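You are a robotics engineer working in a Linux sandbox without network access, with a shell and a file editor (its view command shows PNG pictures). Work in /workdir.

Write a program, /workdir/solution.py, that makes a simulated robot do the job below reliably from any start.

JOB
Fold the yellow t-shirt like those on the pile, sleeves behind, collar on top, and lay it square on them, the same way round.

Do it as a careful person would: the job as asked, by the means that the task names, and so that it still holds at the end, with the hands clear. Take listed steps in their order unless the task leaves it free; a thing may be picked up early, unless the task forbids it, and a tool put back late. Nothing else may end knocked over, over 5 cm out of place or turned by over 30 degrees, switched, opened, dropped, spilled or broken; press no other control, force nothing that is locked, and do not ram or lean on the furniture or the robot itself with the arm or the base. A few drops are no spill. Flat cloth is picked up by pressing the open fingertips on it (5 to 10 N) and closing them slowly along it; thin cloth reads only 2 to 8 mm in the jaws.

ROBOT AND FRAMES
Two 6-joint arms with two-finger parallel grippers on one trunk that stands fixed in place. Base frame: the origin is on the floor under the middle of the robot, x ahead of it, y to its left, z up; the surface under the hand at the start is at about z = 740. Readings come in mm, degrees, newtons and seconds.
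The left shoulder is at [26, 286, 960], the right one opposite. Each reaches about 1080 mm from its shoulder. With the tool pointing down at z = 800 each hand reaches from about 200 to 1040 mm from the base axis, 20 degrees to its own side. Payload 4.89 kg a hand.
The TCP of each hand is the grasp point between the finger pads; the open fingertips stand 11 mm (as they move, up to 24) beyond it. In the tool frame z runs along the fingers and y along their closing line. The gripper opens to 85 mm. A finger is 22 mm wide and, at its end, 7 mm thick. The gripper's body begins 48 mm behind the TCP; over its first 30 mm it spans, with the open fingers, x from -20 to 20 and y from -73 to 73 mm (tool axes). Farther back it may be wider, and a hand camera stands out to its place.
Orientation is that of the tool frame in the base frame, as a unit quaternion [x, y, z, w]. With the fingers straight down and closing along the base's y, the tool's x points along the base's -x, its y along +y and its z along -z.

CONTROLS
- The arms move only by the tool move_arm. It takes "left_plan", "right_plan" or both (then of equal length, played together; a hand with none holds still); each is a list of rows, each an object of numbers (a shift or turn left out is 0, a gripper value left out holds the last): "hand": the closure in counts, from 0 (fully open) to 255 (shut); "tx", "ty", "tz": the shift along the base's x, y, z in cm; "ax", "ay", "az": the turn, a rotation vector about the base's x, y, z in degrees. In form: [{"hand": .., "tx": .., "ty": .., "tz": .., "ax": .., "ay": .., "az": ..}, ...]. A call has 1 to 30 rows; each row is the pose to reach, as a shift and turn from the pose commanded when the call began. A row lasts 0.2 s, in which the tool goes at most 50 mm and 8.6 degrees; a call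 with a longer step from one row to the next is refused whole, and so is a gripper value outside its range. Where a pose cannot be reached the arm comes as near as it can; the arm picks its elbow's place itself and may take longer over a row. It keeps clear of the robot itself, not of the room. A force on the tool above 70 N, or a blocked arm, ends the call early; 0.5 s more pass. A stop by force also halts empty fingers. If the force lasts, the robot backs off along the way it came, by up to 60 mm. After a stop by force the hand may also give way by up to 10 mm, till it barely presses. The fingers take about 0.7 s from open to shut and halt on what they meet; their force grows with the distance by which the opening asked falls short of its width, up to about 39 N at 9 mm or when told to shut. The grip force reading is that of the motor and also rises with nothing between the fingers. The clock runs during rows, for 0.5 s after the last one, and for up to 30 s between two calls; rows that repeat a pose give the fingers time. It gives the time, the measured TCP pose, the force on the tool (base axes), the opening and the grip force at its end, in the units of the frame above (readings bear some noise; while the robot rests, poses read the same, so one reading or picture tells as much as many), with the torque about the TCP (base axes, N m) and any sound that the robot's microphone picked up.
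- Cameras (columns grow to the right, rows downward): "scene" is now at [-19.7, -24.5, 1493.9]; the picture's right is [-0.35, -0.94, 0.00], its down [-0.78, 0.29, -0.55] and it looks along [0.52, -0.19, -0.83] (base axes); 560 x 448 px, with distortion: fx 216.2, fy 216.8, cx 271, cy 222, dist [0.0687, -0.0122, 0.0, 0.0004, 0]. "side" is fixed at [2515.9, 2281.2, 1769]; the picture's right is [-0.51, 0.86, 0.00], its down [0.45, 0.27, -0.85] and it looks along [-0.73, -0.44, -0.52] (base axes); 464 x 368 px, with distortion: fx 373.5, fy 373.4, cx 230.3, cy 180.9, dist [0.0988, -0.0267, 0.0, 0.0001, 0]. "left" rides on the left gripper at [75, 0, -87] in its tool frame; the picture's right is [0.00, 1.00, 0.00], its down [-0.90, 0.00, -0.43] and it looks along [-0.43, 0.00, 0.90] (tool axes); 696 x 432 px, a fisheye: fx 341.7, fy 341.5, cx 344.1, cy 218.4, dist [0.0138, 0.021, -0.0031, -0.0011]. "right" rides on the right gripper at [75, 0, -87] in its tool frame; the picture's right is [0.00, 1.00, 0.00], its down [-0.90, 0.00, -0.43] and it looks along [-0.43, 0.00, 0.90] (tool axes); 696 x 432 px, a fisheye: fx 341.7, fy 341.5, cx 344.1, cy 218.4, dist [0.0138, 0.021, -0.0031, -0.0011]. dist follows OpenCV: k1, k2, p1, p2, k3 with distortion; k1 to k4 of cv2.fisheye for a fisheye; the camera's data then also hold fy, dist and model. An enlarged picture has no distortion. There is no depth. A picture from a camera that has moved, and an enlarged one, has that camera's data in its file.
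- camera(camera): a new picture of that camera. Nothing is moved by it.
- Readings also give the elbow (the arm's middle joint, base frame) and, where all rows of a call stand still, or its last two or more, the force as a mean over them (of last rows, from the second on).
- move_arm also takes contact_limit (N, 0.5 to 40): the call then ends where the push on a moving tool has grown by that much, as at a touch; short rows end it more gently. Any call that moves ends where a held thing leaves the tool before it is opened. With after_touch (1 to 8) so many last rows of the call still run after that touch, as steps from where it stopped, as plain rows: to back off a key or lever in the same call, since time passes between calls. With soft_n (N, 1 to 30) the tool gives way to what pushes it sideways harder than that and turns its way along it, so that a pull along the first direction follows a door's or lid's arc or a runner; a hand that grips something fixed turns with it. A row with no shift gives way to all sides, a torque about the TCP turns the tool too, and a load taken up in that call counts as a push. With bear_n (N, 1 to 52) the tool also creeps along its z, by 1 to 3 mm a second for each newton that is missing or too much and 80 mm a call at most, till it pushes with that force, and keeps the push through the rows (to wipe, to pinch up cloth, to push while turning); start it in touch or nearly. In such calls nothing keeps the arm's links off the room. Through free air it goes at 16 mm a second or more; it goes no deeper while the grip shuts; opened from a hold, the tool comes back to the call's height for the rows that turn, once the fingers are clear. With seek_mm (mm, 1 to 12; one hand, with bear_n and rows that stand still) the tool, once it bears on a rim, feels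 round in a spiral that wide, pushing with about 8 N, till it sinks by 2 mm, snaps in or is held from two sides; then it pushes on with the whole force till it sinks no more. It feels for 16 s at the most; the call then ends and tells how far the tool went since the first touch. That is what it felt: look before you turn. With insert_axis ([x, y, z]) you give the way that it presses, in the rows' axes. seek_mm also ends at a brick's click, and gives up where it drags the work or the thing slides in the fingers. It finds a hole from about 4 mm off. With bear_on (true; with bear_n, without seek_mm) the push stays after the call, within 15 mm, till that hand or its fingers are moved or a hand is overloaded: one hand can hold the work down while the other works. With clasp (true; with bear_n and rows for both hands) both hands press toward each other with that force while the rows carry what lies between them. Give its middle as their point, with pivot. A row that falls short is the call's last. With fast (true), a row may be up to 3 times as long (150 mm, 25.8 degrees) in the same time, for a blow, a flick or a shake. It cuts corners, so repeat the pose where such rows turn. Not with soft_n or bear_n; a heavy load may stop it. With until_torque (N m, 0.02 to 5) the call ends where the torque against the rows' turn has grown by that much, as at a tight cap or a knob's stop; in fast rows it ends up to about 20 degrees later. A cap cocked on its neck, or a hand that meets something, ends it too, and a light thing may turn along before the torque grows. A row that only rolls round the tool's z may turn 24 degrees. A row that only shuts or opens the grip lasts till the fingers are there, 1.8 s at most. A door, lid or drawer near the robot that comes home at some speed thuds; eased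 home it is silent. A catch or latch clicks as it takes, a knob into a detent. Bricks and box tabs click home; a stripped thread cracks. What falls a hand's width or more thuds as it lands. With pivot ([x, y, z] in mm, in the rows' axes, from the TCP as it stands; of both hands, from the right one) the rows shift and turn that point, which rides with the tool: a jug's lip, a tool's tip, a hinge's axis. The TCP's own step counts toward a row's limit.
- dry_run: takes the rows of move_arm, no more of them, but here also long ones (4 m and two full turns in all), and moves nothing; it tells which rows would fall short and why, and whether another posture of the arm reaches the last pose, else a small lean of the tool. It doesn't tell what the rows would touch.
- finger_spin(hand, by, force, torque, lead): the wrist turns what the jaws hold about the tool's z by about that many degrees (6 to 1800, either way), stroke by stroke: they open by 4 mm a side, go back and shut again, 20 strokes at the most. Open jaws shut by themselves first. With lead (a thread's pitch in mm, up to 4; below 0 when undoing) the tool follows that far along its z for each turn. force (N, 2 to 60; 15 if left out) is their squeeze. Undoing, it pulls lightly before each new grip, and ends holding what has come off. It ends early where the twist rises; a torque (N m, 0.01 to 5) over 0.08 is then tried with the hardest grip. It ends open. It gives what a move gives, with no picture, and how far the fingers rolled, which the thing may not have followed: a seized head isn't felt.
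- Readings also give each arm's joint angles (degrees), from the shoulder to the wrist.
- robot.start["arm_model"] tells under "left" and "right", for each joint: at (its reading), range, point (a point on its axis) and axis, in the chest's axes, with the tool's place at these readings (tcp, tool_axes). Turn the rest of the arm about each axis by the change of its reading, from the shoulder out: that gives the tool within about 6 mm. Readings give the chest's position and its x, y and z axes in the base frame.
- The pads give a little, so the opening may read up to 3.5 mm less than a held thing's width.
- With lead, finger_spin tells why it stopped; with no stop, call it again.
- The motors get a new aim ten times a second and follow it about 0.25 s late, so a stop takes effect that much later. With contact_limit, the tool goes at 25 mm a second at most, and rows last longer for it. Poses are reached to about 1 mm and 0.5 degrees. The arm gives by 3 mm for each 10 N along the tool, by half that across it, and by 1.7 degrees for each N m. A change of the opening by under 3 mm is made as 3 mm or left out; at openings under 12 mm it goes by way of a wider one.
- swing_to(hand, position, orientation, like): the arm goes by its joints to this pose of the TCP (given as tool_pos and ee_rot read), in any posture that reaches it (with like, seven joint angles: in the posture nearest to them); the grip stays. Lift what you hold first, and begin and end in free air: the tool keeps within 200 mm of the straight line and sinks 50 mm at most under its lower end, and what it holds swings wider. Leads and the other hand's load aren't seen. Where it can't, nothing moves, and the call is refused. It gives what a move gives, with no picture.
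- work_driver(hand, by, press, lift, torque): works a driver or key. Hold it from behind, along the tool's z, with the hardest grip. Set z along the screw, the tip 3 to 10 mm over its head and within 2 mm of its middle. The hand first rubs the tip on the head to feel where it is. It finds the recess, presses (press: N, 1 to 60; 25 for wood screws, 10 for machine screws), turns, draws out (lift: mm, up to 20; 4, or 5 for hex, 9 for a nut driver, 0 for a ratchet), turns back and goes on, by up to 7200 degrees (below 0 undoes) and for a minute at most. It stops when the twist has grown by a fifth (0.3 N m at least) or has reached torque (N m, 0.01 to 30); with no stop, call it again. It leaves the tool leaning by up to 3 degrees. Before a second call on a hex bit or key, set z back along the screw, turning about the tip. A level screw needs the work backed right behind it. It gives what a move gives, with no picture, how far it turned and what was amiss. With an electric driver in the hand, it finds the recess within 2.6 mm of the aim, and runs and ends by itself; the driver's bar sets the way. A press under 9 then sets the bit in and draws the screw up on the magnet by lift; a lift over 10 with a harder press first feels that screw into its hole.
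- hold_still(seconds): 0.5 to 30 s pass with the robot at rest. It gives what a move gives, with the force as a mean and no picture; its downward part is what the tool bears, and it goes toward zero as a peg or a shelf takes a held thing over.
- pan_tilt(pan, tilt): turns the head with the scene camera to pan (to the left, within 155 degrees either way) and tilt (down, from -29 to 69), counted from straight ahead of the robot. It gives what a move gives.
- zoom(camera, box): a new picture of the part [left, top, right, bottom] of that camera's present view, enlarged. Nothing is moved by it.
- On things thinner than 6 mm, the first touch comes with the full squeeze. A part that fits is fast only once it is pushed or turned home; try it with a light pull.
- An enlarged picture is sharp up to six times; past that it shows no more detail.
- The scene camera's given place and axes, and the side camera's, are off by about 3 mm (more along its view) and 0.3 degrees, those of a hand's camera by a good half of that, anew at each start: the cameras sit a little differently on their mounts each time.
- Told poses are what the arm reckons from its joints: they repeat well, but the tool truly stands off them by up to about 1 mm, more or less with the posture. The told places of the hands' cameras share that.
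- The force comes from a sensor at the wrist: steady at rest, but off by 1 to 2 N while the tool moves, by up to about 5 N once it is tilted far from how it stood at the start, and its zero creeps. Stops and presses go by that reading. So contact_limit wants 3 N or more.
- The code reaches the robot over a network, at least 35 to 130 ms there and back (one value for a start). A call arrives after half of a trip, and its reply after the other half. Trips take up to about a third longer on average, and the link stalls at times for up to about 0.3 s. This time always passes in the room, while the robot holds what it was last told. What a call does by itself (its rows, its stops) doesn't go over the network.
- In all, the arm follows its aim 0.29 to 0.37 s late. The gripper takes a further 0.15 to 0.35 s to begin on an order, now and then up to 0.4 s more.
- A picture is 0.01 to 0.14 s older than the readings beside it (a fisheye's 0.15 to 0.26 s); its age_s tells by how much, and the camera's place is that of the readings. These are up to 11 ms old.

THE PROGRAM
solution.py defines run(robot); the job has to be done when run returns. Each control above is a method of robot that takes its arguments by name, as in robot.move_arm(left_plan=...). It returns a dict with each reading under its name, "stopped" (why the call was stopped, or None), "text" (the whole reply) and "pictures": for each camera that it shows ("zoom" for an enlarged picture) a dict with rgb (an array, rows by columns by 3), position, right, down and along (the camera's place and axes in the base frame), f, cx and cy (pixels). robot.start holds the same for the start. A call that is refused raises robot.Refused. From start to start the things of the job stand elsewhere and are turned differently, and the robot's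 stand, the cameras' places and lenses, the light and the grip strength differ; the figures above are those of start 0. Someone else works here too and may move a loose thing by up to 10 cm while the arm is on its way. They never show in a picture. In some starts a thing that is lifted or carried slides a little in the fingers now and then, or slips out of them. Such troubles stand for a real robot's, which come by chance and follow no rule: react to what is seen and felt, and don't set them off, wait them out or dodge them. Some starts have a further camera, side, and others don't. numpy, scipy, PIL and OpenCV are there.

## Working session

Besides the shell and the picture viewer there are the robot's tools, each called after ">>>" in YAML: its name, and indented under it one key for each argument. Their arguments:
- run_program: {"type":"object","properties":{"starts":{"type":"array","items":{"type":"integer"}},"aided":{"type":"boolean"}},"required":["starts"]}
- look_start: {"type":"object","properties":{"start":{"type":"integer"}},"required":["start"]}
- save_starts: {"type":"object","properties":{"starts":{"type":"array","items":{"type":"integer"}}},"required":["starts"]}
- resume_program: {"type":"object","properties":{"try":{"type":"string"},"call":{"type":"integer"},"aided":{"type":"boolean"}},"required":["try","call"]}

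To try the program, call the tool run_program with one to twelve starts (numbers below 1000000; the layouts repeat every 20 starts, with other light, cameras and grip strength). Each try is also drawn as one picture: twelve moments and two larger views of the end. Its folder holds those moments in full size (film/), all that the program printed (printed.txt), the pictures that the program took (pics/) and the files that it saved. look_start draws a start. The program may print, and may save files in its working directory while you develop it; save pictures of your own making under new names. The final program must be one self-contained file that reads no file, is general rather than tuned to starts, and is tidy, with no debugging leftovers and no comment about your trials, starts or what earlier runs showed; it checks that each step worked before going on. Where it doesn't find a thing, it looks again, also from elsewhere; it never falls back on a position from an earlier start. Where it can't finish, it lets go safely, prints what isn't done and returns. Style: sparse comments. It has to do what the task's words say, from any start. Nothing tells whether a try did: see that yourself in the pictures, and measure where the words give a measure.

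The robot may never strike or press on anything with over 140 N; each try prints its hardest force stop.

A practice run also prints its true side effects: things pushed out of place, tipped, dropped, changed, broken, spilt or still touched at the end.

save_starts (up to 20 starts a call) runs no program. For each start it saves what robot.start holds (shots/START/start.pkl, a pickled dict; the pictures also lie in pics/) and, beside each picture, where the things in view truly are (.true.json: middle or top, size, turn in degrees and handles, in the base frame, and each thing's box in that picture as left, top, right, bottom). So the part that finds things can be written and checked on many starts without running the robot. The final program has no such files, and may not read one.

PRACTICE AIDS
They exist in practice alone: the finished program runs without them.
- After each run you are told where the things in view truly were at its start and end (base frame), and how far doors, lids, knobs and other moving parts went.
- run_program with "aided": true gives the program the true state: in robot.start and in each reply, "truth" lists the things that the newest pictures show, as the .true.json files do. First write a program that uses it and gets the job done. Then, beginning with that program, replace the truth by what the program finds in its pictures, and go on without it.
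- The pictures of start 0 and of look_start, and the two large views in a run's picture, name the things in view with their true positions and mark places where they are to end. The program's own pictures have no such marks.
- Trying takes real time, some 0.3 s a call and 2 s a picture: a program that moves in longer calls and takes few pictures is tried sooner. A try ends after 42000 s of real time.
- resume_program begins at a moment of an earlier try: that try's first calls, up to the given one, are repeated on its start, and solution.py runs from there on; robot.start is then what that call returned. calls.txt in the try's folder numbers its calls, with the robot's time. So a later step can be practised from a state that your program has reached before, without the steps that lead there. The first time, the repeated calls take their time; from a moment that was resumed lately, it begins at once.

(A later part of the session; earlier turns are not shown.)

View /workdir/v/b.png

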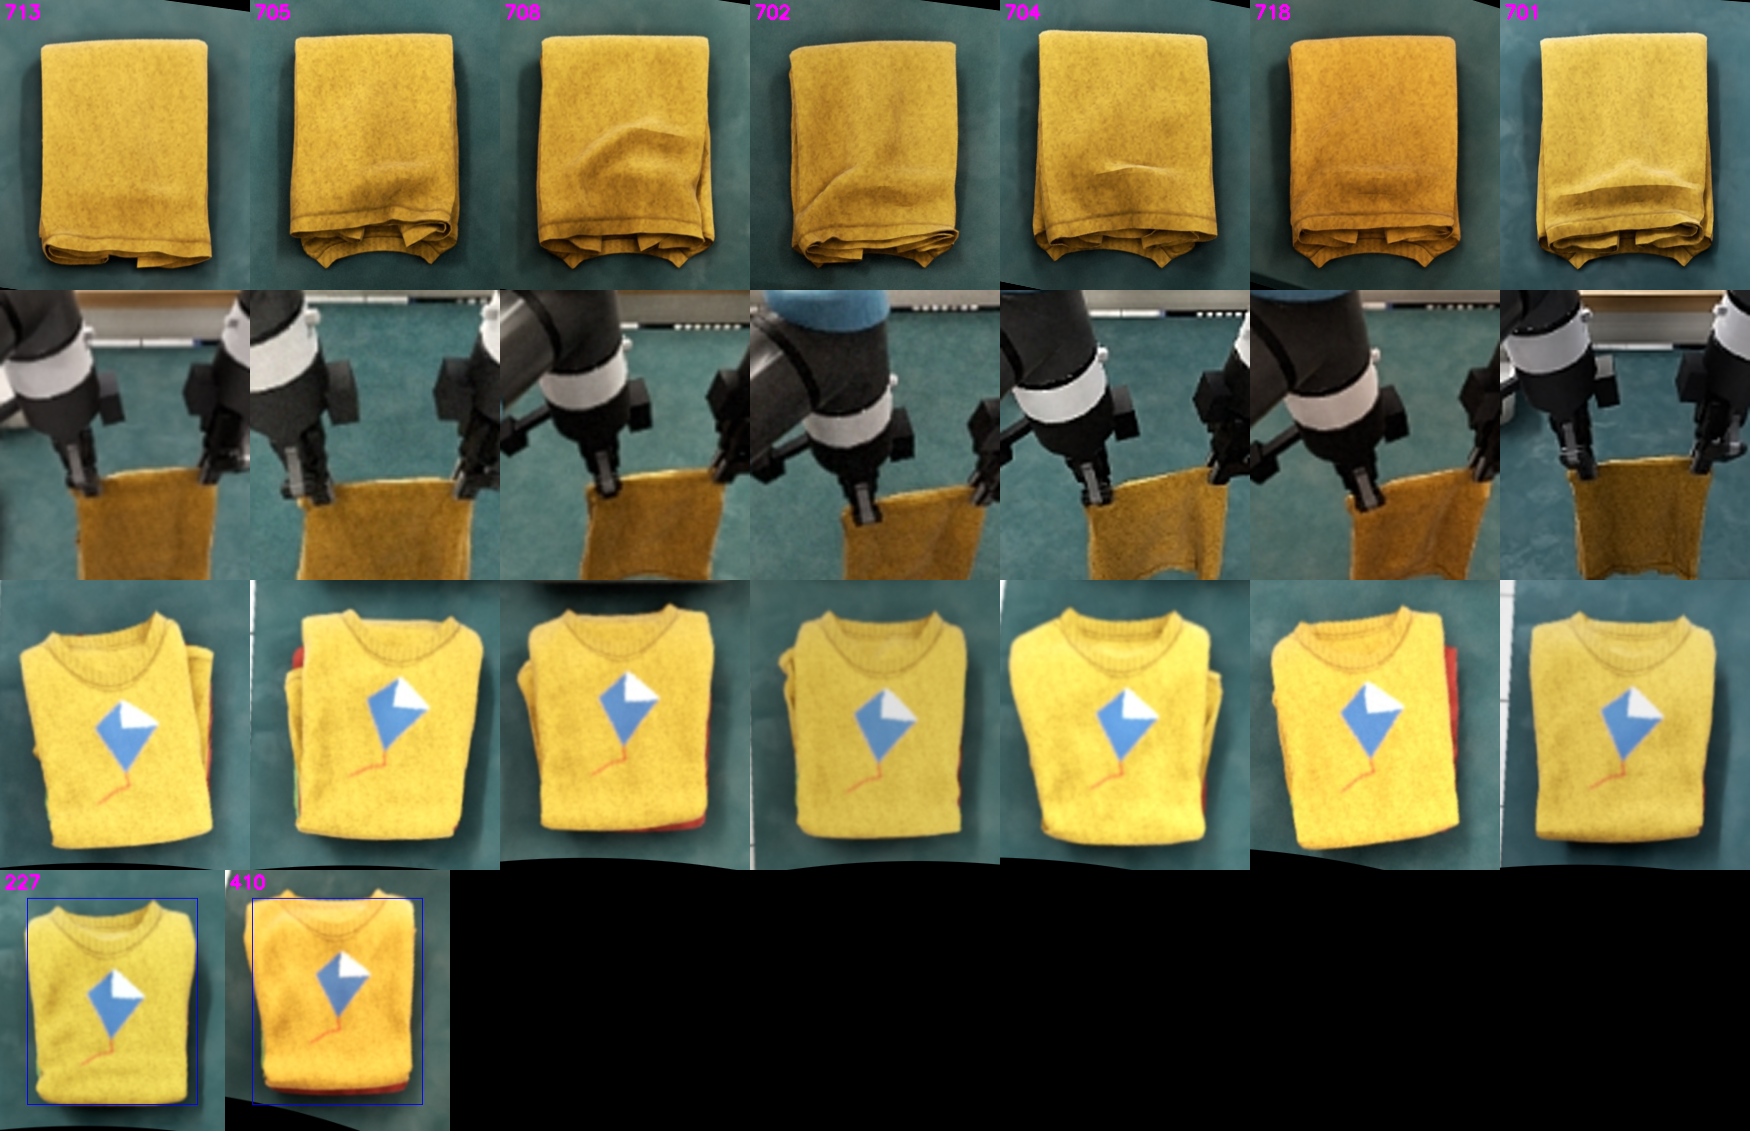

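```bash
cd /workdir && cmp final.py solution.py && wc -l final.py && sed -n 1,420p final.py
```

```text
925 final.py
"""Folds a t-shirt that lies back up and lays it, collar up, on the pile beside it.

Both sides are folded in, then the hem is folded up to the collar. The packet is taken
by the corners of that fold, laid down toward the robot, which turns it over, and patted flat.
"""
import cv2
import numpy as np
from scipy.spatial import cKDTree
from scipy.spatial.transform import Rotation as Rot

HANDS = ("left", "right")
SIDE = {"left": 1, "right": -1}
TABLE = 740.0
FIELD = ((120, -700), (1050, 750))
TIP = 24.0  # fingertips beyond the TCP, jaws nearly shut
Z = np.array([0.0, 0.0, 1.0])
DOWN = Rot.from_quat([0, 1, 0, 0])
VIEWS = ((0, 330), (0, 560), (25, 560), (-25, 560))  # head pan, parked hands' distance aside

CUFF_PLACE = 0.56  # along the cuff, from its outer corner
CUFF_LEAN = 53
CUFF_YAW = 10
CUFF_PULL = 14
CUFF_HEIGHT = 17
STROKE_HEIGHTS = 18, 25
SIDE_SLACK = 0.65
SIDE_INSET = 4
CROSS_INSET = 2
CORNER_INSET, CORNER_BITE = 22, 32
TOW_HEIGHT, TOW_SLACK = 85, 22
FIRM_GRIP = 8
TAIL_DRAG = -10
PATS = ((45, 0), (10, 0), (-25, 0), (-60, 0), (30, 38), (30, -38),
        (-20, -40), (-20, 40), (-60, 35), (-60, -35))  # from the packet's middle


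class Trouble(Exception):
    """The job can't go on."""


class Missed(Trouble):
    """The step may be tried again after a new look."""


class Unclear(Missed):
    """A picture doesn't show what was looked for."""


class Stopped(Trouble):
    """A move ended early."""


class Short(Stopped):
    """An arm couldn't follow its path."""


# ---------------------------------------------------------------- geometry

def unit(v):
    return np.asarray(v, float) / np.linalg.norm(v)


def turn(axis, degrees):
    return Rot.from_rotvec(unit(axis) * degrees, degrees=True)


def upright(closing, like):
    """Fingers down, closing along `closing`, the tool's y on the side of `like`."""
    y = unit(closing) * np.sign(np.dot(closing, like))
    return Rot.from_matrix(np.column_stack([np.cross(y, -Z), y, -Z]))


def pose(tip, rot, width):
    return np.asarray(tip, float) - rot.apply([0, 0, TIP]), rot, width


class Frame:
    """Axes on the table: u at `angle` from the base's x, v to the left of it."""

    def __init__(self, origin, angle):
        self.origin = np.array([origin[0], origin[1], TABLE])
        self.angle = (angle + 180) % 360 - 180
        self.u = turn(Z, angle).apply([1, 0, 0])
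        self.v = np.cross(Z, self.u)

    def at(self, u, v, height=0.0):
        return self.origin + u * self.u + v * self.v + height * Z

    def moved(self, u, v, angle=0.0):
        return Frame(self.at(u, v), self.angle + angle)

    def local(self, points):
        return (np.asarray(points)[..., :2] - self.origin[:2]) @ np.array([self.u[:2], self.v[:2]]).T

    def world(self, uv):
        return self.origin[:2] + np.asarray(uv) @ np.array([self.u[:2], self.v[:2]])


# ---------------------------------------------------------------- pictures

def project(pic, points):
    d = np.asarray(points, float) - pic["position"]
    x, y, z = d @ pic["right"], d @ pic["down"], d @ pic["along"]
    k = pic.get("dist")
    if pic.get("model") == "fisheye":
        r = np.hypot(x, y) + 1e-9
        t = np.arctan2(r, z)
        g = t * (1 + k[0] * t**2 + k[1] * t**4 + k[2] * t**6 + k[3] * t**8) / r
        a, b, seen = x * g, y * g, t < 1.05
    else:
        a, b = x / np.maximum(z, 1), y / np.maximum(z, 1)
        r2 = a * a + b * b
        seen = (z > 1) & (r2 < 3.2)
        if k is not None and len(k) == 5:
            g = 1 + k[0] * r2 + k[1] * r2**2 + k[4] * r2**3
            a, b = (a * g + 2 * k[2] * a * b + k[3] * (r2 + 2 * a * a),
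                    b * g + 2 * k[3] * a * b + k[2] * (r2 + 2 * b * b))
    return (np.where(seen, pic["cx"] + pic["f"] * a, -1e4),
            np.where(seen, pic["cy"] + pic.get("fy", pic["f"]) * b, -1e4))


def sample(pic, points):
    col, row = project(pic, points)
    smooth = cv2.GaussianBlur(np.ascontiguousarray(pic["rgb"]), (0, 0), 0.7)
    return cv2.remap(smooth, col.astype(np.float32), row.astype(np.float32), cv2.INTER_LINEAR)


def coloured(rgb, colour):
    r, g, b = cv2.split(rgb.astype(np.float32))
    hue = (g - b) / np.maximum(r - b, 1)
    if colour == "yellow":
        return (r > 45) & (b < 0.62 * r) & (hue > 0.42) & (g < 1.06 * r)
    return (r > 45) & (b < 0.68 * r) & (hue < 0.35) & (g < 0.68 * r)


class Plan:
    """A picture redrawn as seen from above on the level z, at 1 mm a pixel."""

    def __init__(self, pic, z, low, high):
        self.low = np.floor(low[:2])
        x, y = np.meshgrid(np.arange(self.low[0], high[0]), np.arange(self.low[1], high[1]))
        self.rgb = sample(pic, np.stack([x, y, np.full_like(x, z)], -1))

    def cells(self, points):
        cell = np.rint(points[..., :2] - self.low).astype(int)
        return cell[..., 1], cell[..., 0]

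    def outline(self, colour):
        mask = cv2.morphologyEx(coloured(self.rgb, colour).astype(np.uint8), cv2.MORPH_OPEN, np.ones((3, 3)))
        mask = cv2.morphologyEx(mask, cv2.MORPH_CLOSE, np.ones((5, 5)))
        found = cv2.findContours(mask, cv2.RETR_EXTERNAL, cv2.CHAIN_APPROX_NONE)[0]
        best = max(found, key=cv2.contourArea, default=None)
        if best is None or cv2.contourArea(best) < 12000:
            raise Unclear(f"no {colour} shirt in view")
        return best[:, 0] + self.low

    def strays(self, colour, outline, margin):
        """The area by which the cloth that lay within the outline now goes more than `margin` beyond it."""
        known = np.zeros(self.rgb.shape[:2], np.uint8)
        corners = [np.rint(outline - self.low).astype(np.int32)]
        cv2.fillPoly(known, corners, 1)
        cv2.polylines(known, corners, True, 1, 2 * margin)
        known = known > 0
        cloth = coloured(self.rgb, colour) & (self.rgb[..., 0] > 110)
        if not np.any(cloth & known):
            return 0
        paleness = self.rgb[..., 2] / (self.rgb[..., 0] + 1.0)
        cloth &= paleness < np.median(paleness[cloth & known]) + 0.13
        parts = cv2.connectedComponents(cv2.morphologyEx(cloth.astype(np.uint8), cv2.MORPH_OPEN, np.ones((7, 7))))[1]
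        return int(np.sum(np.isin(parts, parts[known & (parts > 0)]) & ~known))


# ---------------------------------------------------------------- shapes

def centroid(outline):
    m = cv2.moments(outline.astype(np.float32))
    return np.array([m["m10"], m["m01"]]) / m["m00"]


def fit_line(along, across):
    """across = slope * along + offset, with stray points left out."""
    if len(along) < 30:
        raise Unclear("an edge is too short")
    keep = np.ones(len(along), bool)
    for _ in range(4):
        line = np.polyfit(along[keep], across[keep], 1)
        miss = np.abs(across - np.polyval(line, along))
        keep = miss < max(1.5, 2.5 * np.median(miss))
    return line


def register(model, outline, frame):
    """Moves `frame` so that its points `model` lie on the outline; also gives the share that fits."""
    tree = cKDTree(outline)
    for reach in np.geomspace(80, 5, 40):
        dist, near = tree.query(frame.world(model))
        use = dist <= max(reach, np.percentile(dist, 40))
        a, b = model[use], outline[near[use]]
        h = (a - a.mean(0)).T @ (b - b.mean(0))
        angle = np.degrees(np.arctan2(h[0, 1] - h[1, 0], h[0, 0] + h[1, 1]))
        frame = Frame(b.mean(0) - Frame((0, 0), angle).world(a.mean(0)), angle)
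    return frame, np.mean(tree.query(frame.world(model))[0] < 6)


class Shirt:
    """The shirt lying open: u runs from the collar's tips to the hem."""

    def __init__(self, outline):
        middle, tree = centroid(outline), cKDTree(outline)

        def lopsided(angle):
            f = Frame(middle, angle)
            return np.mean(tree.query(f.world(f.local(outline[::4]) * [1, -1]))[0])

        angle = min(np.arange(-90, 90, 2.0), key=lopsided)
        angle = min(angle + np.arange(-2, 2, 0.1), key=lopsided)
        if lopsided(angle) > 4:
            raise Unclear("the shirt doesn't show whole and flat")
        uv = Frame(middle, angle).local(outline)
        if uv[np.argmax(np.abs(uv[:, 1])), 0] > 0:
            angle, uv = angle + 180, -uv
        self.frame = Frame(middle, angle).moved(uv[:, 0].min(), 0)
        self.outline = outline
        self.edge = uv = self.frame.local(outline)
        u, v = uv[:, 0], np.abs(uv[:, 1])
        self.length = np.percentile(u, 90)
        self.half = np.median(v[(u > 0.6 * self.length) & (u < 0.9 * self.length)])
        corners = []
        for side in (1, -1):
            sleeve = uv[side * uv[:, 1] > self.half + 15] * [1, side]
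            if len(sleeve) < 20:
                raise Unclear("the sleeves aren't spread out")
            corners.append([sleeve[np.argmax(sleeve @ [-0.25, 1])], sleeve[np.argmax(sleeve @ [1, 0.25])]])
        self.cuff = np.mean(corners, 0)


class Packet:
    """Folded cloth: u runs along its middle, from its straight end to the collar."""

    def __init__(self, outline, angle=None):
        middle, (a, b), slant = cv2.minAreaRect(outline.astype(np.float32))
        if angle is None:
            angle = slant if a > b else slant + 90
            if Frame(middle, angle).local(centroid(outline))[0] > 0:
                angle += 180
        f = Frame(middle, angle)
        for _ in range(3):
            u, v = f.local(outline).T
            mid = (u > u.min() + 0.12 * np.ptp(u)) & (u < u.min() + 0.83 * np.ptp(u))
            left, right = (fit_line(u[k], v[k]) for k in (mid & (v > v.mean()), mid & (v < v.mean())))
            slope, offset = (left + right) / 2
            start = np.median(u[(np.abs(v - offset) < 55) & (u < u.mean())])
            f = f.moved(start, offset + slope * start, np.degrees(np.arctan(slope)))
        self.frame, self.outline = f, outline
        self.length = f.local(outline)[:, 0].max()
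        self.width = np.polyval(left - right, self.length / 2)
        self.fill = cv2.contourArea(outline.astype(np.float32)) / (a * b)

    @property
    def middle(self):
        return self.frame.at(self.length / 2, 0)

    def ledge(self):
        """How far a lower layer shows beside the top one, as a step in the outline's sides."""
        u, v = self.frame.local(self.outline).T
        places = np.arange(0.4 * self.length, self.length - 42, 2)
        sides = np.array([[np.max(side * v[np.abs(u - x) < 2]) for x in places] for side in (1, -1)])
        return np.max(sides[:, :-6] - sides[:, 6:])


# ---------------------------------------------------------------- arms

def counts(width):
    return int(round(np.clip(255 * (1 - width / 85), 0, 255)))


class Arms:
    """Plays paths of (TCP position, orientation, opening) and keeps the last readings."""

    def __init__(self, robot):
        self.robot = robot
        self.state = robot.start
        self.settled = False

    def note(self, reply):
        if "left_tool_pos" in reply:
            self.state = reply
        return reply

    def pos(self, hand):
        return np.array(self.state[hand + "_tool_pos"], float)

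    def rot(self, hand):
        return Rot.from_quat(self.state[hand + "_ee_rot"])

    def holding(self):
        return [h for h in HANDS if 0.8 < self.state[h + "_grip_width"] < 20]

    def plans(self, paths):
        plans = {}
        for hand, path in paths.items():
            plans[hand + "_plan"] = rows = []
            for p, r, width in path:
                step = np.r_[(p - self.pos(hand)) / 10, (r * self.rot(hand).inv()).as_rotvec(degrees=True)]
                rows.append(dict(zip(("tx", "ty", "tz", "ax", "ay", "az"), step.round(3).tolist())))
                if width is not None:
                    rows[-1]["hand"] = counts(width)
        return plans

    def divide(self, paths, step):
        at = {h: (self.pos(h), self.rot(h)) for h in paths}
        fine = {h: [] for h in paths}
        for goals in zip(*paths.values()):
            goal = dict(zip(paths, goals))
            shift = {h: goal[h][0] - at[h][0] for h in paths}
            spin = {h: (goal[h][1] * at[h][1].inv()).as_rotvec(degrees=True) for h in paths}
            n = int(np.ceil(max(max(np.linalg.norm(shift[h]) / step, np.linalg.norm(spin[h]) / 8.2, 1)
                                for h in paths)))
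            for h in paths:
                fine[h] += [(at[h][0] + shift[h] * t, Rot.from_rotvec(spin[h] * t, degrees=True) * at[h][1],
                             goal[h][2]) for t in np.arange(1, n + 1) / n]
            at = goal
        return fine

    def reaches(self, paths):
        return "every row is in reach" in self.robot.dry_run(**self.plans(paths))["text"]

    def hand_for(self, path, hands):
        return next((h for h in hands if self.reaches({h: path})), None)

    def play(self, paths, step=46):
        fine = self.divide(paths, step)
        for i in range(0, max(map(len, fine.values())), 30):
            part = {h: path[i:i + 30] for h, path in fine.items()}
            reply = self.note(self.robot.move_arm(**self.plans(part)))
            self.settled = False
            if reply["stopped"]:
                raise Stopped(reply["stopped"])
            short = max(np.linalg.norm(self.pos(h) - path[-1][0]) for h, path in part.items())
            if short > 15:
                raise Short(f"a move ended {short:.0f} mm short")

    def row_reached(self, paths):
        return min(int(np.argmin([np.linalg.norm(p[0] - self.pos(h)) for p in path])) for h, path in paths.items())

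    def travel(self, paths):
        """Goes through free air; where the arms would meet, one goes before the other."""
        if len(paths) > 1 and not self.reaches(paths):
            first = next((h for h in paths if self.reaches({h: paths[h]})), None)
            if first:
                self.play({first: paths[first]})
                paths = {h: path for h, path in paths.items() if h != first}
        self.play(paths)

    def settle(self):
        """Pictures are older than their readings, so the arms must have been at rest for a while."""
        if not self.settled:
            self.note(self.robot.hold_still(seconds=0.5))
            self.settled = True

    def haul(self, paths, step=46):
        """Plays paths with cloth in the jaws. Gives the row at which a hand lost it, else None."""
        before = self.holding()
        try:
            self.play(paths, step)
        except Stopped:
            if self.holding() == before:
                raise
        return None if self.holding() == before else self.row_reached(paths)

    def haul_on(self, paths, step=46):
        """The same, but goes on to the end with whatever is still held."""
        while (row := self.haul(paths, step)) is not None:
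            paths = {h: path[row:] for h, path in paths.items()}

    def bear(self, rows, force=7):
        self.note(self.robot.move_arm(**{h + "_plan": r for h, r in rows.items()}, bear_n=force))

    def park(self, aside=VIEWS[0][1]):
        places = {h: np.array([600.0, SIDE[h] * aside, 1010.0]) for h in HANDS}
        if paths := {h: [(p, DOWN, None)] for h, p in places.items() if np.linalg.norm(self.pos(h) - p) > 5}:
            self.travel(paths)


# ---------------------------------------------------------------- eyes

class Eyes:
    def __init__(self, robot, arms):
        self.robot, self.arms = robot, arms
        self.pan = self.close = None
        self.head_error = np.zeros(3)

    def corrected(self, pic):
        return dict(pic, position=pic["position"] + self.head_error)

    def head(self):
        return self.corrected(self.arms.note(self.robot.camera(camera="scene"))["pictures"]["scene"])

    def hand(self, hand):
        """The hand camera's picture, with the fingers' part blacked out."""
        self.arms.settle()
        pic = dict(self.arms.note(self.robot.camera(camera=hand))["pictures"][hand])
        pic["rgb"] = pic["rgb"].copy()
        pic["rgb"][int(pic["cy"]) + 28:] = 0
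        return pic

    def from_above(self, point):
        self.arms.play({"left": [(np.array([point[0] + 15, point[1], TABLE + 345]), DOWN, 85)]})
        return self.hand("left")

    def outline(self, colour, z):
        wide = self.head()
        rough = Plan(wide, z, *FIELD).outline(colour)
        low, high = rough.min(0) - 35, rough.max(0) + 35
        col, row = project(wide, [[x, y, z] for x in (low[0], high[0]) for y in (low[1], high[1])])
        rows, cols = wide["rgb"].shape[:2]
        box = np.clip([col.min(), row.min(), col.max(), row.max()], 0, [cols, rows, cols, rows])
        self.close = self.corrected(self.robot.zoom(camera="scene", box=[int(b) for b in box])["pictures"]["zoom"])
        return Plan(self.close, z, low, high).outline(colour)
```

```bash
cd /workdir && sed -n 420,1000p final.py
```

```text
    def find(self, colour, height, read):
        """Looks in one way after another, till `read` makes sense of the outline."""
        for pan, aside in VIEWS:
            self.arms.park(aside)
            if pan != self.pan:
                self.arms.note(self.robot.pan_tilt(pan=pan, tilt=52))
                self.pan = pan
            try:
                return read(self.outline(colour, TABLE + height))
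            except Unclear as reason:
                last = reason
        raise last

    def calibrate(self, shirt):
        """Corrects the head camera's place by a hand camera's view of the same outline."""
        f, outline = shirt.frame, shirt.outline
        hand = "left" if f.origin[1] > -20 else "right"
        self.arms.play({hand: [(f.at(125, 0, 400), upright(f.v, [0, 1, 0]), None)]})
        plan = Plan(self.hand(hand), TABLE + 3, outline.min(0) - 130, outline.max(0) + 130)
        seen = plan.outline("yellow")
        blind = cv2.dilate((plan.rgb.max(2) == 0).astype(np.uint8), np.ones((15, 15)))
        seen = seen[blind[plan.cells(seen)] == 0]
        scale, shift, tree = 1.0, np.zeros(2), cKDTree(outline)
        for _ in range(80):
            miss, near = tree.query((seen - shift) / scale)
            a, b = outline[near] - outline[near].mean(0), seen - seen.mean(0)
            scale = np.sum(a * b) / np.sum(a * a)
            shift = seen.mean(0) - scale * outline[near].mean(0)
        eye = self.head()["position"]
        error = np.r_[eye[:2] * scale + shift, TABLE + (eye[2] - TABLE) * scale] - eye
        if np.linalg.norm(error) > 30 or np.median(miss) > 3:
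            raise Missed("the head's and the hand's view of the shirt don't agree")
        self.head_error += error

    def pile(self):
        """The pile's top shirt and the height of its top, from two views of the left hand."""
        middle = self.find("red", 30, centroid)
        views = [self.from_above(middle + [0, side]) for side in (70, -70)]

        def outlines(z):
            return [Plan(pic, z, middle - 230, middle + 230).outline("red") for pic in views]

        levels = TABLE + np.array([20, 50])
        apart = [np.subtract(*map(centroid, outlines(z)))[1] for z in levels]
        z = levels[0] - apart[0] * np.ptp(levels) / (apart[1] - apart[0])
        if not TABLE + 5 < z < TABLE + 120:
            raise Missed("the two views of the pile don't agree")
        other, pile = map(Packet, outlines(z))
        if pile.fill < 0.8 or np.abs(pile.frame.local(other.frame.origin)).max() > 10:
            raise Missed("the pile doesn't show whole")
        return pile, z + 7 - TABLE

    def edge_offset(self, hand, grip):
        """How far the cloth's edge under the hand lies beyond where it was expected."""
        plan = Plan(self.hand(hand), TABLE + grip.thick, grip.edge - 70, grip.edge + 70)
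        cloth = coloured(plan.rgb, "yellow")
        toward_camera = grip.rot.apply([1, 0, 0])
        steps = np.arange(-25, 26)
        found = []
        for aside in range(-6, 13, 2):
            on = cloth[plan.cells(grip.edge + aside * toward_camera + np.outer(steps, grip.normal))]
            if on[:4].all() and not on[-4:].any():
                found.append(steps[on].max())
        if len(found) < 5:
            raise Missed("the cloth's edge isn't under the hand")
        return np.median(found)


def hanging_skew(pic, frame, height):
    """The angle in degrees by which the packet, held at `height` over `frame`, hangs to the left."""
    v, drop = np.meshgrid(np.arange(-150.0, 151), [120.0, 135, 150])
    cloth = coloured(sample(pic, frame.at(12, v[..., None], height - drop[..., None])), "yellow")
    middles = [(v[0, on].min() + v[0, on].max()) / 2 for on in cloth if on.sum() > 120]
    return np.degrees(np.clip(np.median(middles), -14, 14) / 135) if middles else 0.0


# ---------------------------------------------------------------- grips and paths

class Grip:
    """A pinch at an edge: one finger `bite` inside it, the other on the table beside it."""

    def __init__(self, edge, normal, rot, bite=28, thick=2):
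        self.edge, self.normal, self.rot = np.array(edge, float), unit(normal), rot
        self.bite, self.thick = bite, thick

    @property
    def width(self):
        return self.bite + 12.5

    @property
    def held(self):
        return self.edge - self.bite * self.normal

    def above(self, height):
        low_corner = 11 * abs(self.rot.apply([1, 0, 0])[2])
        middle = self.held + self.normal * self.width / 2
        return pose(middle + Z * (height + self.thick + low_corner), self.rot, self.width)

    def closing_rows(self):
        """Shuts slowly, with the inner finger kept where it is."""
        rows = []
        for width in [*np.linspace(self.width, 13, 5)[1:], 0, 0, 0]:
            shift = -self.normal * (self.width - max(width, 4)) / 20
            rows.append({"hand": counts(width), "tx": shift[0], "ty": shift[1]})
        return rows


def corner_rot(frame, hand):
    """For two hands side by side: closing along u, wrists and cameras leaning apart."""
    return turn(frame.u, -SIDE[hand] * 10) * upright(frame.u, SIDE[hand] * frame.u)


def fold_path(grip, line, out, rows, slack, height, pull=0, lean=0, yaw=0, roll=0):
    """Carries the pinched cloth in a low arch over a line, to its mirror image."""
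    reach = (grip.held - line) @ out
    foot = grip.held - reach * out
    path = []
    for t in np.arange(1, rows + 1) / rows:
        s = 1 - 2 * t
        rise = reach * (np.hypot(1, slack) - np.hypot(s, slack)) + height * min(1, 4 * t)
        rot = turn(out, roll * t) * turn(Z, yaw * t) * grip.rot
        rot = turn(np.cross(out, Z), lean * max(0, (t - 0.3) / 0.7)) * rot
        path.append(pose(foot + out * (reach * s + pull * t) + Z * rise, rot, 0))
    return path


def way_out(p, rot, away):
    """Opens with the lower finger kept still, waits for the fingers and draws back from under the cloth."""
    y, back = rot.apply([0, 1, 0]), rot.apply([0, 0, -1])
    p = p + 14 * y * y[2]
    flat = away * (8 + 28 * max(0, back @ away))
    steps = [(0, 1, 28)] * 5 + [(0.3, 3, 28), (0.65, 9, 28), (1, 22, 28), (1, 60, 45), (1, 100, 55)]
    return [(p + flat * s + Z * z, rot, width) for s, z, width in steps]


# ---------------------------------------------------------------- the job

class Job:
    def __init__(self, robot):
        self.arms = Arms(robot)
        self.eyes = Eyes(robot, self.arms)
        self.pile, self.pile_height = None, 0
        self.shirt = self.frame = None
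        self.to_do = ["folding the sides in", "folding the shirt across", "laying it square on the pile"]

    def work(self):
        self.attempt(self.survey)
        self.attempt(self.measure_pile)
        side = self.attempt(self.fold_first_side)
        first_line = self.attempt(self.check_side, side, -side)
        self.smooth_sleeve(side, STROKE_HEIGHTS[0])
        self.attempt(self.fold_second_side, -side, first_line)
        self.attempt(self.check_side, -side, 0)
        self.smooth_sleeve(-side, STROKE_HEIGHTS[1])
        self.to_do.pop(0)
        self.attempt(self.fold_across)
        self.to_do.pop(0)
        self.attempt(self.stack)
        self.arms.park()
        self.pat_flat()
        self.check_result()
        self.to_do.pop(0)
        self.arms.park()

    def attempt(self, step, *args):
        for tries_left in (3, 2, 1, 0):
            try:
                return step(*args)
            except Missed as reason:
                if not tries_left:
                    raise
                print(f"Trying again: {reason}.")
                self.let_go()

    def let_go(self):
        """Sets down what is held, opens the hands and parks them."""
        arms = self.arms
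        if held := arms.holding():
            drop = min(arms.pos(h)[2] for h in held) - (TABLE + self.pile_height + 50)
            if drop > 0:
                arms.play({h: [(arms.pos(h) - drop * Z, arms.rot(h), 0)] for h in held}, 30)
        if low := [h for h in HANDS if arms.pos(h)[2] < TABLE + 160]:
            steps = ((8, None), (8, 45), (8, 45), (110, 55))
            arms.play({h: [(arms.pos(h) + z * Z, arms.rot(h), w) for z, w in steps] for h in low})
        arms.park()

    # looking

    def survey(self):
        self.eyes.calibrate(self.eyes.find("yellow", 3, Shirt))

    def measure_pile(self):
        self.pile, self.pile_height = self.eyes.pile()

    @property
    def side_line(self):
        return self.pile.width / 2 - SIDE_INSET

    def locate(self, open_side):
        """Finds the partly folded shirt by its collar, its hem and the side still open, if any."""
        edge = self.shirt.edge
        model = edge[(np.abs(edge[:, 1]) < 60) | (open_side * edge[:, 1] > 0)][::3]

        def read(outline):
            u, v = self.frame.local(outline).T
            collar = v[u < u.min() + 25]
            guesses = self.frame, self.frame.moved(u.min(), (collar.min() + collar.max()) / 2)
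            frame, share = max((register(model, outline, f) for f in guesses), key=lambda fit: fit[1])
            if share < 0.45:
                raise Unclear("the shirt has lost its shape")
            self.frame = frame
            return outline

        return self.eyes.find("yellow", 3 if open_side else 5, read)

    def find_packet(self, height):
        def read(outline):
            packet = Packet(outline, self.frame.angle + 180)
            if packet.fill < 0.7:
                raise Unclear("the folded shirt has lost its shape")
            return packet

        packet = self.eyes.find("yellow", height, read)
        self.frame = packet.frame.moved(packet.length, 0, 180)
        return packet

    # handling cloth

    def pinch(self, grips, outline):
        arms = self.arms
        arms.travel({h: [g.above(100), g.above(58)] for h, g in grips.items()})
        if Plan(self.eyes.head(), TABLE + 5, *FIELD).strays("yellow", outline, 14) > 1200:
            raise Missed("the shirt has been moved")
        for _ in range(3):
            for h, g in grips.items():
                g.edge += self.eyes.edge_offset(h, g) * g.normal
            arms.play({h: [g.above(z) for z in (35, 12, 2)] for h, g in grips.items()})
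            arms.bear({h: [{"tz": 0.0}] * 3 for h in grips})
            arms.bear({h: g.closing_rows() for h, g in grips.items()})
            grips = {h: g for h, g in grips.items() if h not in arms.holding()}
            if not grips:
                return
            for g in grips.values():
                g.bite += 4
            arms.play({h: [(arms.pos(h) + 15 * Z, g.rot, None), g.above(58), g.above(58)] for h, g in grips.items()})
        raise Missed("the fingers didn't catch the cloth")

    def firm_up(self):
        """Squeezes again where a grip reads weak, while the cloth still lies on the table."""
        arms = self.arms
        for width in (4, 7, 4):
            if weak := [h for h in HANDS if arms.state[h + "_gripper_force"] < FIRM_GRIP]:
                arms.bear({h: [{"hand": counts(w)} for w in (width, 0, 0)] for h in weak})
        if len(arms.holding()) < 2:
            raise Missed("the fingers didn't keep the cloth")

    def in_reach(self, paths, away):
        """Whether the paths can be followed, with room to spare for letting go at their end."""
        return self.arms.reaches({h: p + way_out(*p[-1][:2], 1.5 * away)[-3::2] for h, p in paths.items()})

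    def carry(self, options, away, undo_rows=0):
        """Follows the first paths that are in reach, or from where they end short the next, and lets go."""
        row = 0
        for paths in options:
            rest = {h: p[row:] for h, p in paths.items()}
            if self.in_reach(rest, away):
                try:
                    self.haul_or_undo(rest, undo_rows - row)
                except Short:
                    row = self.arms.row_reached(paths)
                else:
                    return self.release(paths, away)
        raise Trouble("a move with the cloth is out of the arms' reach")

    def release(self, hands, away):
        arms = self.arms
        back, up = ({h: way_out(arms.pos(h), arms.rot(h), d) for h in hands} for d in (away, 0 * away))
        arms.play(back if arms.reaches(back) else up)

    def haul_or_undo(self, paths, rows):
        """Where a hand loses the cloth within the first `rows` rows, the other lays it back."""
        row = self.arms.haul(paths)
        if row is None:
            return
        if row < rows:
            self.arms.haul_on({h: p[row::-1] for h, p in paths.items()})
            raise Missed("the cloth slipped from the fingers")
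        self.arms.haul_on({h: p[row:] for h, p in paths.items()})

    # the sides

    def side_grips(self, f, side):
        shirt = self.shirt
        hem_hand, cuff_hand = HANDS[::side]
        cuff = shirt.cuff[1] - shirt.cuff[0]
        u, v = shirt.cuff[0] + CUFF_PLACE * cuff
        normal = cuff[0] * side * f.v - cuff[1] * f.u
        return {hem_hand: Grip(f.at(shirt.length - 30, side * shirt.half), side * f.v, upright(f.v, f.v)),
                cuff_hand: Grip(f.at(u, side * v), normal, upright(normal, f.v))}

    def room_needed(self, side):
        """How far the shirt has to go toward the other side for both hands to get at this one."""
        for shift in range(0, 165, 15):
            grips = self.side_grips(self.frame.moved(0, side * (12 - shift)), side)
            gap = min(np.linalg.norm(self.pile.outline - g.edge[:2], axis=1).min() for g in grips.values())
            if gap > 42 and self.arms.reaches({h: [g.above(100), g.above(0)] for h, g in grips.items()}):
                break
        return shift

    def fold_first_side(self):
        self.shirt = self.eyes.find("yellow", 3, Shirt)
        self.frame = self.shirt.frame
        if abs(self.frame.angle) > 50 or abs(self.pile.frame.angle) > 50:
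            raise Trouble("the shirt or the pile lies the wrong way round for these arms")
        room = {side: self.room_needed(side) for side in (-1, 1)}
        side = -1 if room[-1] == 0 else 1
        tow = room[-side] + 10 if room[-side] else 0
        self.fold_side(side, self.shirt.outline, self.side_line, CUFF_HEIGHT, tow)
        return side

    def fold_second_side(self, side, first_line):
        outline = self.locate(side)
        line = self.side_line + np.clip((first_line - self.side_line) / 2, -5, 8)
        self.fold_side(side, outline, line, CUFF_HEIGHT + 4)

    def fold_side(self, side, outline, line, height, tow=0):
        """Folds the side and its sleeve in; before that it may tow the whole shirt by them."""
        hem_hand, cuff_hand = HANDS[::side]
        out = side * self.frame.v
        grips = self.side_grips(self.frame, side)
        self.pinch(grips, outline)
        if tow:
            steps = ((-4, 25), (-TOW_SLACK, TOW_HEIGHT), (tow - TOW_SLACK, TOW_HEIGHT))
            self.arms.haul_on({h: [pose(g.held + out * s + Z * z, g.rot, 0) for s, z in steps]
                               for h, g in grips.items()}, 24)
            self.frame = self.frame.moved(0, side * tow)
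            for g in grips.values():
                g.edge += out * tow
        line, begin = self.frame.at(0, side * line), 3 if tow else 0
        options = ({hem_hand: fold_path(grips[hem_hand], line, out, 14, SIDE_SLACK, 13, roll=-side * roll)[begin:],
                    cuff_hand: fold_path(grips[cuff_hand], line, out, 14, SIDE_SLACK, height, CUFF_PULL,
                                         CUFF_LEAN * share, side * CUFF_YAW)[begin:]}
                   for share in (1, 0.75, 0.5, 0) for roll in (0, 15, 30))
        self.carry(options, -out)

    def check_side(self, side, open_side):
        """Gives the place of the side's fold; a part that stayed outside is folded in first."""
        outline = self.locate(open_side)
        f = self.frame
        u, v = (f.local(outline) * [1, side]).T
        if v.max() < self.side_line + 38:
            return np.median(v[(v > 0) & (u > 0.2 * u.max()) & (u < 0.9 * u.max())])
        place = np.clip(u[np.argmax(v)], 45, u.max() - 28)
        out = side * f.v
        grip = Grip(f.at(place, side * v[np.abs(u - place) < 3].max()), out, upright(f.v, f.v))
        hand = self.arms.hand_for([grip.above(100), grip.above(0)], HANDS[::side])
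        if hand is None:
            raise Trouble("a part that sticks out is out of reach")
        self.pinch({hand: grip}, outline)
        line = f.at(0, side * self.side_line)
        options = ({hand: fold_path(grip, line, out, 12, SIDE_SLACK, CUFF_HEIGHT, lean=lean)} for lean in (30, 0))
        self.carry(options, -out)
        raise Missed("a part of the side stayed outside")

    def smooth_sleeve(self, side, height):
        """Where the folded sleeve shows deep shadows, strokes it toward the cuff's outer corner."""
        f, aside = self.frame, side * (self.side_line - 30)
        outer, inner = self.shirt.cuff[:, 0]
        u, v = np.meshgrid(outer + np.arange(46), side * np.arange(-28, 8))
        green = sample(self.eyes.close, f.at(u[..., None], v[..., None], height - 7))[..., 1]
        dark, usual, bright = np.percentile(cv2.GaussianBlur(green, (0, 0), 1.5), [2, 50, 98])
        if bright - dark < 0.3 * usual:
            return
        start, end = f.at(inner - 50, aside, height), f.at(outer - 25, -aside, height)
        rot = upright(end - start, f.v)
        above = [pose(start + 100 * Z, rot, 0)]
        stroke = [pose(p, rot, 0) for p in (start, start, end, end + 100 * Z)]
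        if hand := self.arms.hand_for(above + stroke, HANDS[::-side]):
            self.arms.play({hand: above})
            self.arms.play({hand: stroke}, 25)

    # the cross fold

    def corner_grips(self, packet, thick):
        f, spread = self.frame, self.side_line - CORNER_INSET
        return {h: Grip(f.at(packet.length, SIDE[h] * spread), f.u, corner_rot(f, h), CORNER_BITE, thick)
                for h in HANDS}

    def fold_across(self):
        strip = self.find_packet(5)
        if strip.length < self.pile.length + 50:
            return
        f = self.frame
        grips = self.corner_grips(strip, 5)
        self.pinch(grips, strip.outline)
        line = f.at(self.pile.length - CROSS_INSET, 0)
        options = ({h: fold_path(g, line, f.u, 20, 0.25, 20, 16, lean) for h, g in grips.items()}
                   for lean in (40, 28, 16, 0))
        self.carry(options, -f.u, 14)
        if self.find_packet(9).length > self.pile.length + 50:
            raise Missed("the cross fold didn't stay")

    # onto the pile

    def both_hands(self, stations):
        """Paths that hold the packet's fold at each (frame, u, height, lean)."""
        spread = self.side_line - CORNER_INSET + 1
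        return {h: [pose(f.at(u, SIDE[h] * spread, height), turn(f.v, -lean) * corner_rot(f, h), 0)
                    for f, u, height, lean in stations] for h in HANDS}

    def follow_pile(self, pic):
        """Takes up a move of the pile, as seen by the head while the hands are full."""
        pile = self.pile
        plan = Plan(pic, TABLE + self.pile_height - 8, pile.middle - 290, pile.middle + 290)
        if plan.strays("red", pile.outline, 18) < 900:
            return
        seen = plan.outline("red")
        model = pile.frame.local(pile.outline)
        guess = Frame(pile.frame.origin[:2] + centroid(seen) - centroid(pile.outline), pile.frame.angle)
        frame, share = register(model[::3], seen, guess)
        if share < 0.4:
            raise Unclear("the pile has been moved out of view")
        pile.frame, pile.outline = frame, frame.world(model)

    def stack(self):
        self.measure_pile()
        packet = self.find_packet(9)
        f = self.frame
        self.pinch(self.corner_grips(packet, 7), packet.outline)
        self.firm_up()

        hang = packet.length - CORNER_BITE
        clear = hang + self.pile_height + 35
        lift = [(f, hang * (1 - 0.8 * t), hang * t + 25 * min(1, 3 * t), 0) for t in np.arange(1, 9) / 8]
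        lift = self.both_hands([(f, hang, 12, 0), *lift, (f, 0.2 * hang, clear, 0)])
        self.haul_or_undo(lift, 10)
        try:
            self.arms.settle()
            pic = self.eyes.head()
            self.follow_pile(pic)
            skew = hanging_skew(pic, f.moved(0.2 * hang, 0), clear)
            end = self.pile.frame.moved((self.pile.length - packet.length) / 2 + CORNER_BITE - 1, 0, -0.5 * skew)
            over, ways_down = self.way_to_pile(end, hang, clear)
        except Trouble:
            self.arms.haul_on({h: p[::-1] for h, p in lift.items()})
            raise
        self.arms.haul_on(over, 30)
        self.carry(ways_down, -end.u)

    def way_to_pile(self, end, hang, clear):
        """Brings the packet over the pile's far edge, and from there down toward the robot."""
        far, top = hang + TAIL_DRAG, self.pile_height
        for pitch in (55, 45, 35, 65, 25):
            over = self.both_hands([(end, far - 50, clear, pitch), (end, far, hang + top + 15, pitch)])
            ways_down = [self.both_hands([(end, far * (1 - t), top + hang * (1 - t) + 22 * t,
                                           pitch + (lean - pitch) * t) for t in np.linspace(0, 1, 15)])
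                         for lean in range(30, -31, -10)]
            if self.arms.reaches(over) and any(self.in_reach({h: over[h] + down[h] for h in HANDS}, -end.u)
                                               for down in ways_down):
                return over, ways_down
        raise Trouble("the pile is out of the arms' reach")

    def packet_on_pile(self):
        middle = self.pile.middle
        plan = Plan(self.eyes.from_above(middle), TABLE + self.pile_height + 16, middle - 230, middle + 230)
        return Packet(plan.outline("yellow"), self.pile.frame.angle)

    def pat_flat(self):
        """Presses straight down, since a stroke would drag the top layer along."""
        packet = self.packet_on_pile()
        if np.linalg.norm(packet.middle - self.pile.middle) > 40:
            raise Trouble("the shirt lies off the pile")
        f = packet.frame.moved(packet.length / 2, 0)
        rot = upright(f.v, f.v)
        for u, v in PATS:
            high, near, low = (pose(f.at(u, v, self.pile_height + z), rot, 40) for z in (60, 32, 16))
            self.arms.play({"left": [high, high, near, low]})
            self.arms.bear({"left": [{"tz": 0.0}] * 6}, 5)
            self.arms.play({"left": [near, high]})

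    def check_result(self):
        pile, packet = self.pile, self.packet_on_pile()
        ours, theirs = pile.frame.local(packet.outline), pile.frame.local(pile.outline)
        gaps = np.r_[theirs.min(0) - ours.min(0), ours.max(0) - theirs.max(0)]
        twist = packet.frame.angle - pile.frame.angle
        print(f"The shirt measures {packet.length:.0f} x {packet.width:.0f} mm, the pile {pile.length:.0f} x "
              f"{pile.width:.0f} mm; edges within {np.abs(gaps).max():.0f} mm, turned by {twist:.0f} degrees.")
        if max(abs(packet.length - pile.length), abs(packet.width - pile.width)) > 25:
            raise Trouble("the shirt isn't the size of the others")
        if np.abs(gaps).max() > 25 or abs(twist) > 10:
            raise Trouble("the shirt lies off the pile's edges")
        if packet.ledge() > 15:
            raise Trouble(f"a layer sticks out by {packet.ledge():.0f} mm")


def run(robot):
    job = Job(robot)
    try:
        job.work()
    except (Trouble, robot.Refused) as reason:
        print(f"Stopped: {reason}. Not done: {', '.join(job.to_do) or 'parking the hands'}.")
        try:
            job.let_go()
        except (Trouble, robot.Refused) as reason:
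            print(f"The hands couldn't be cleared: {reason}.")
```

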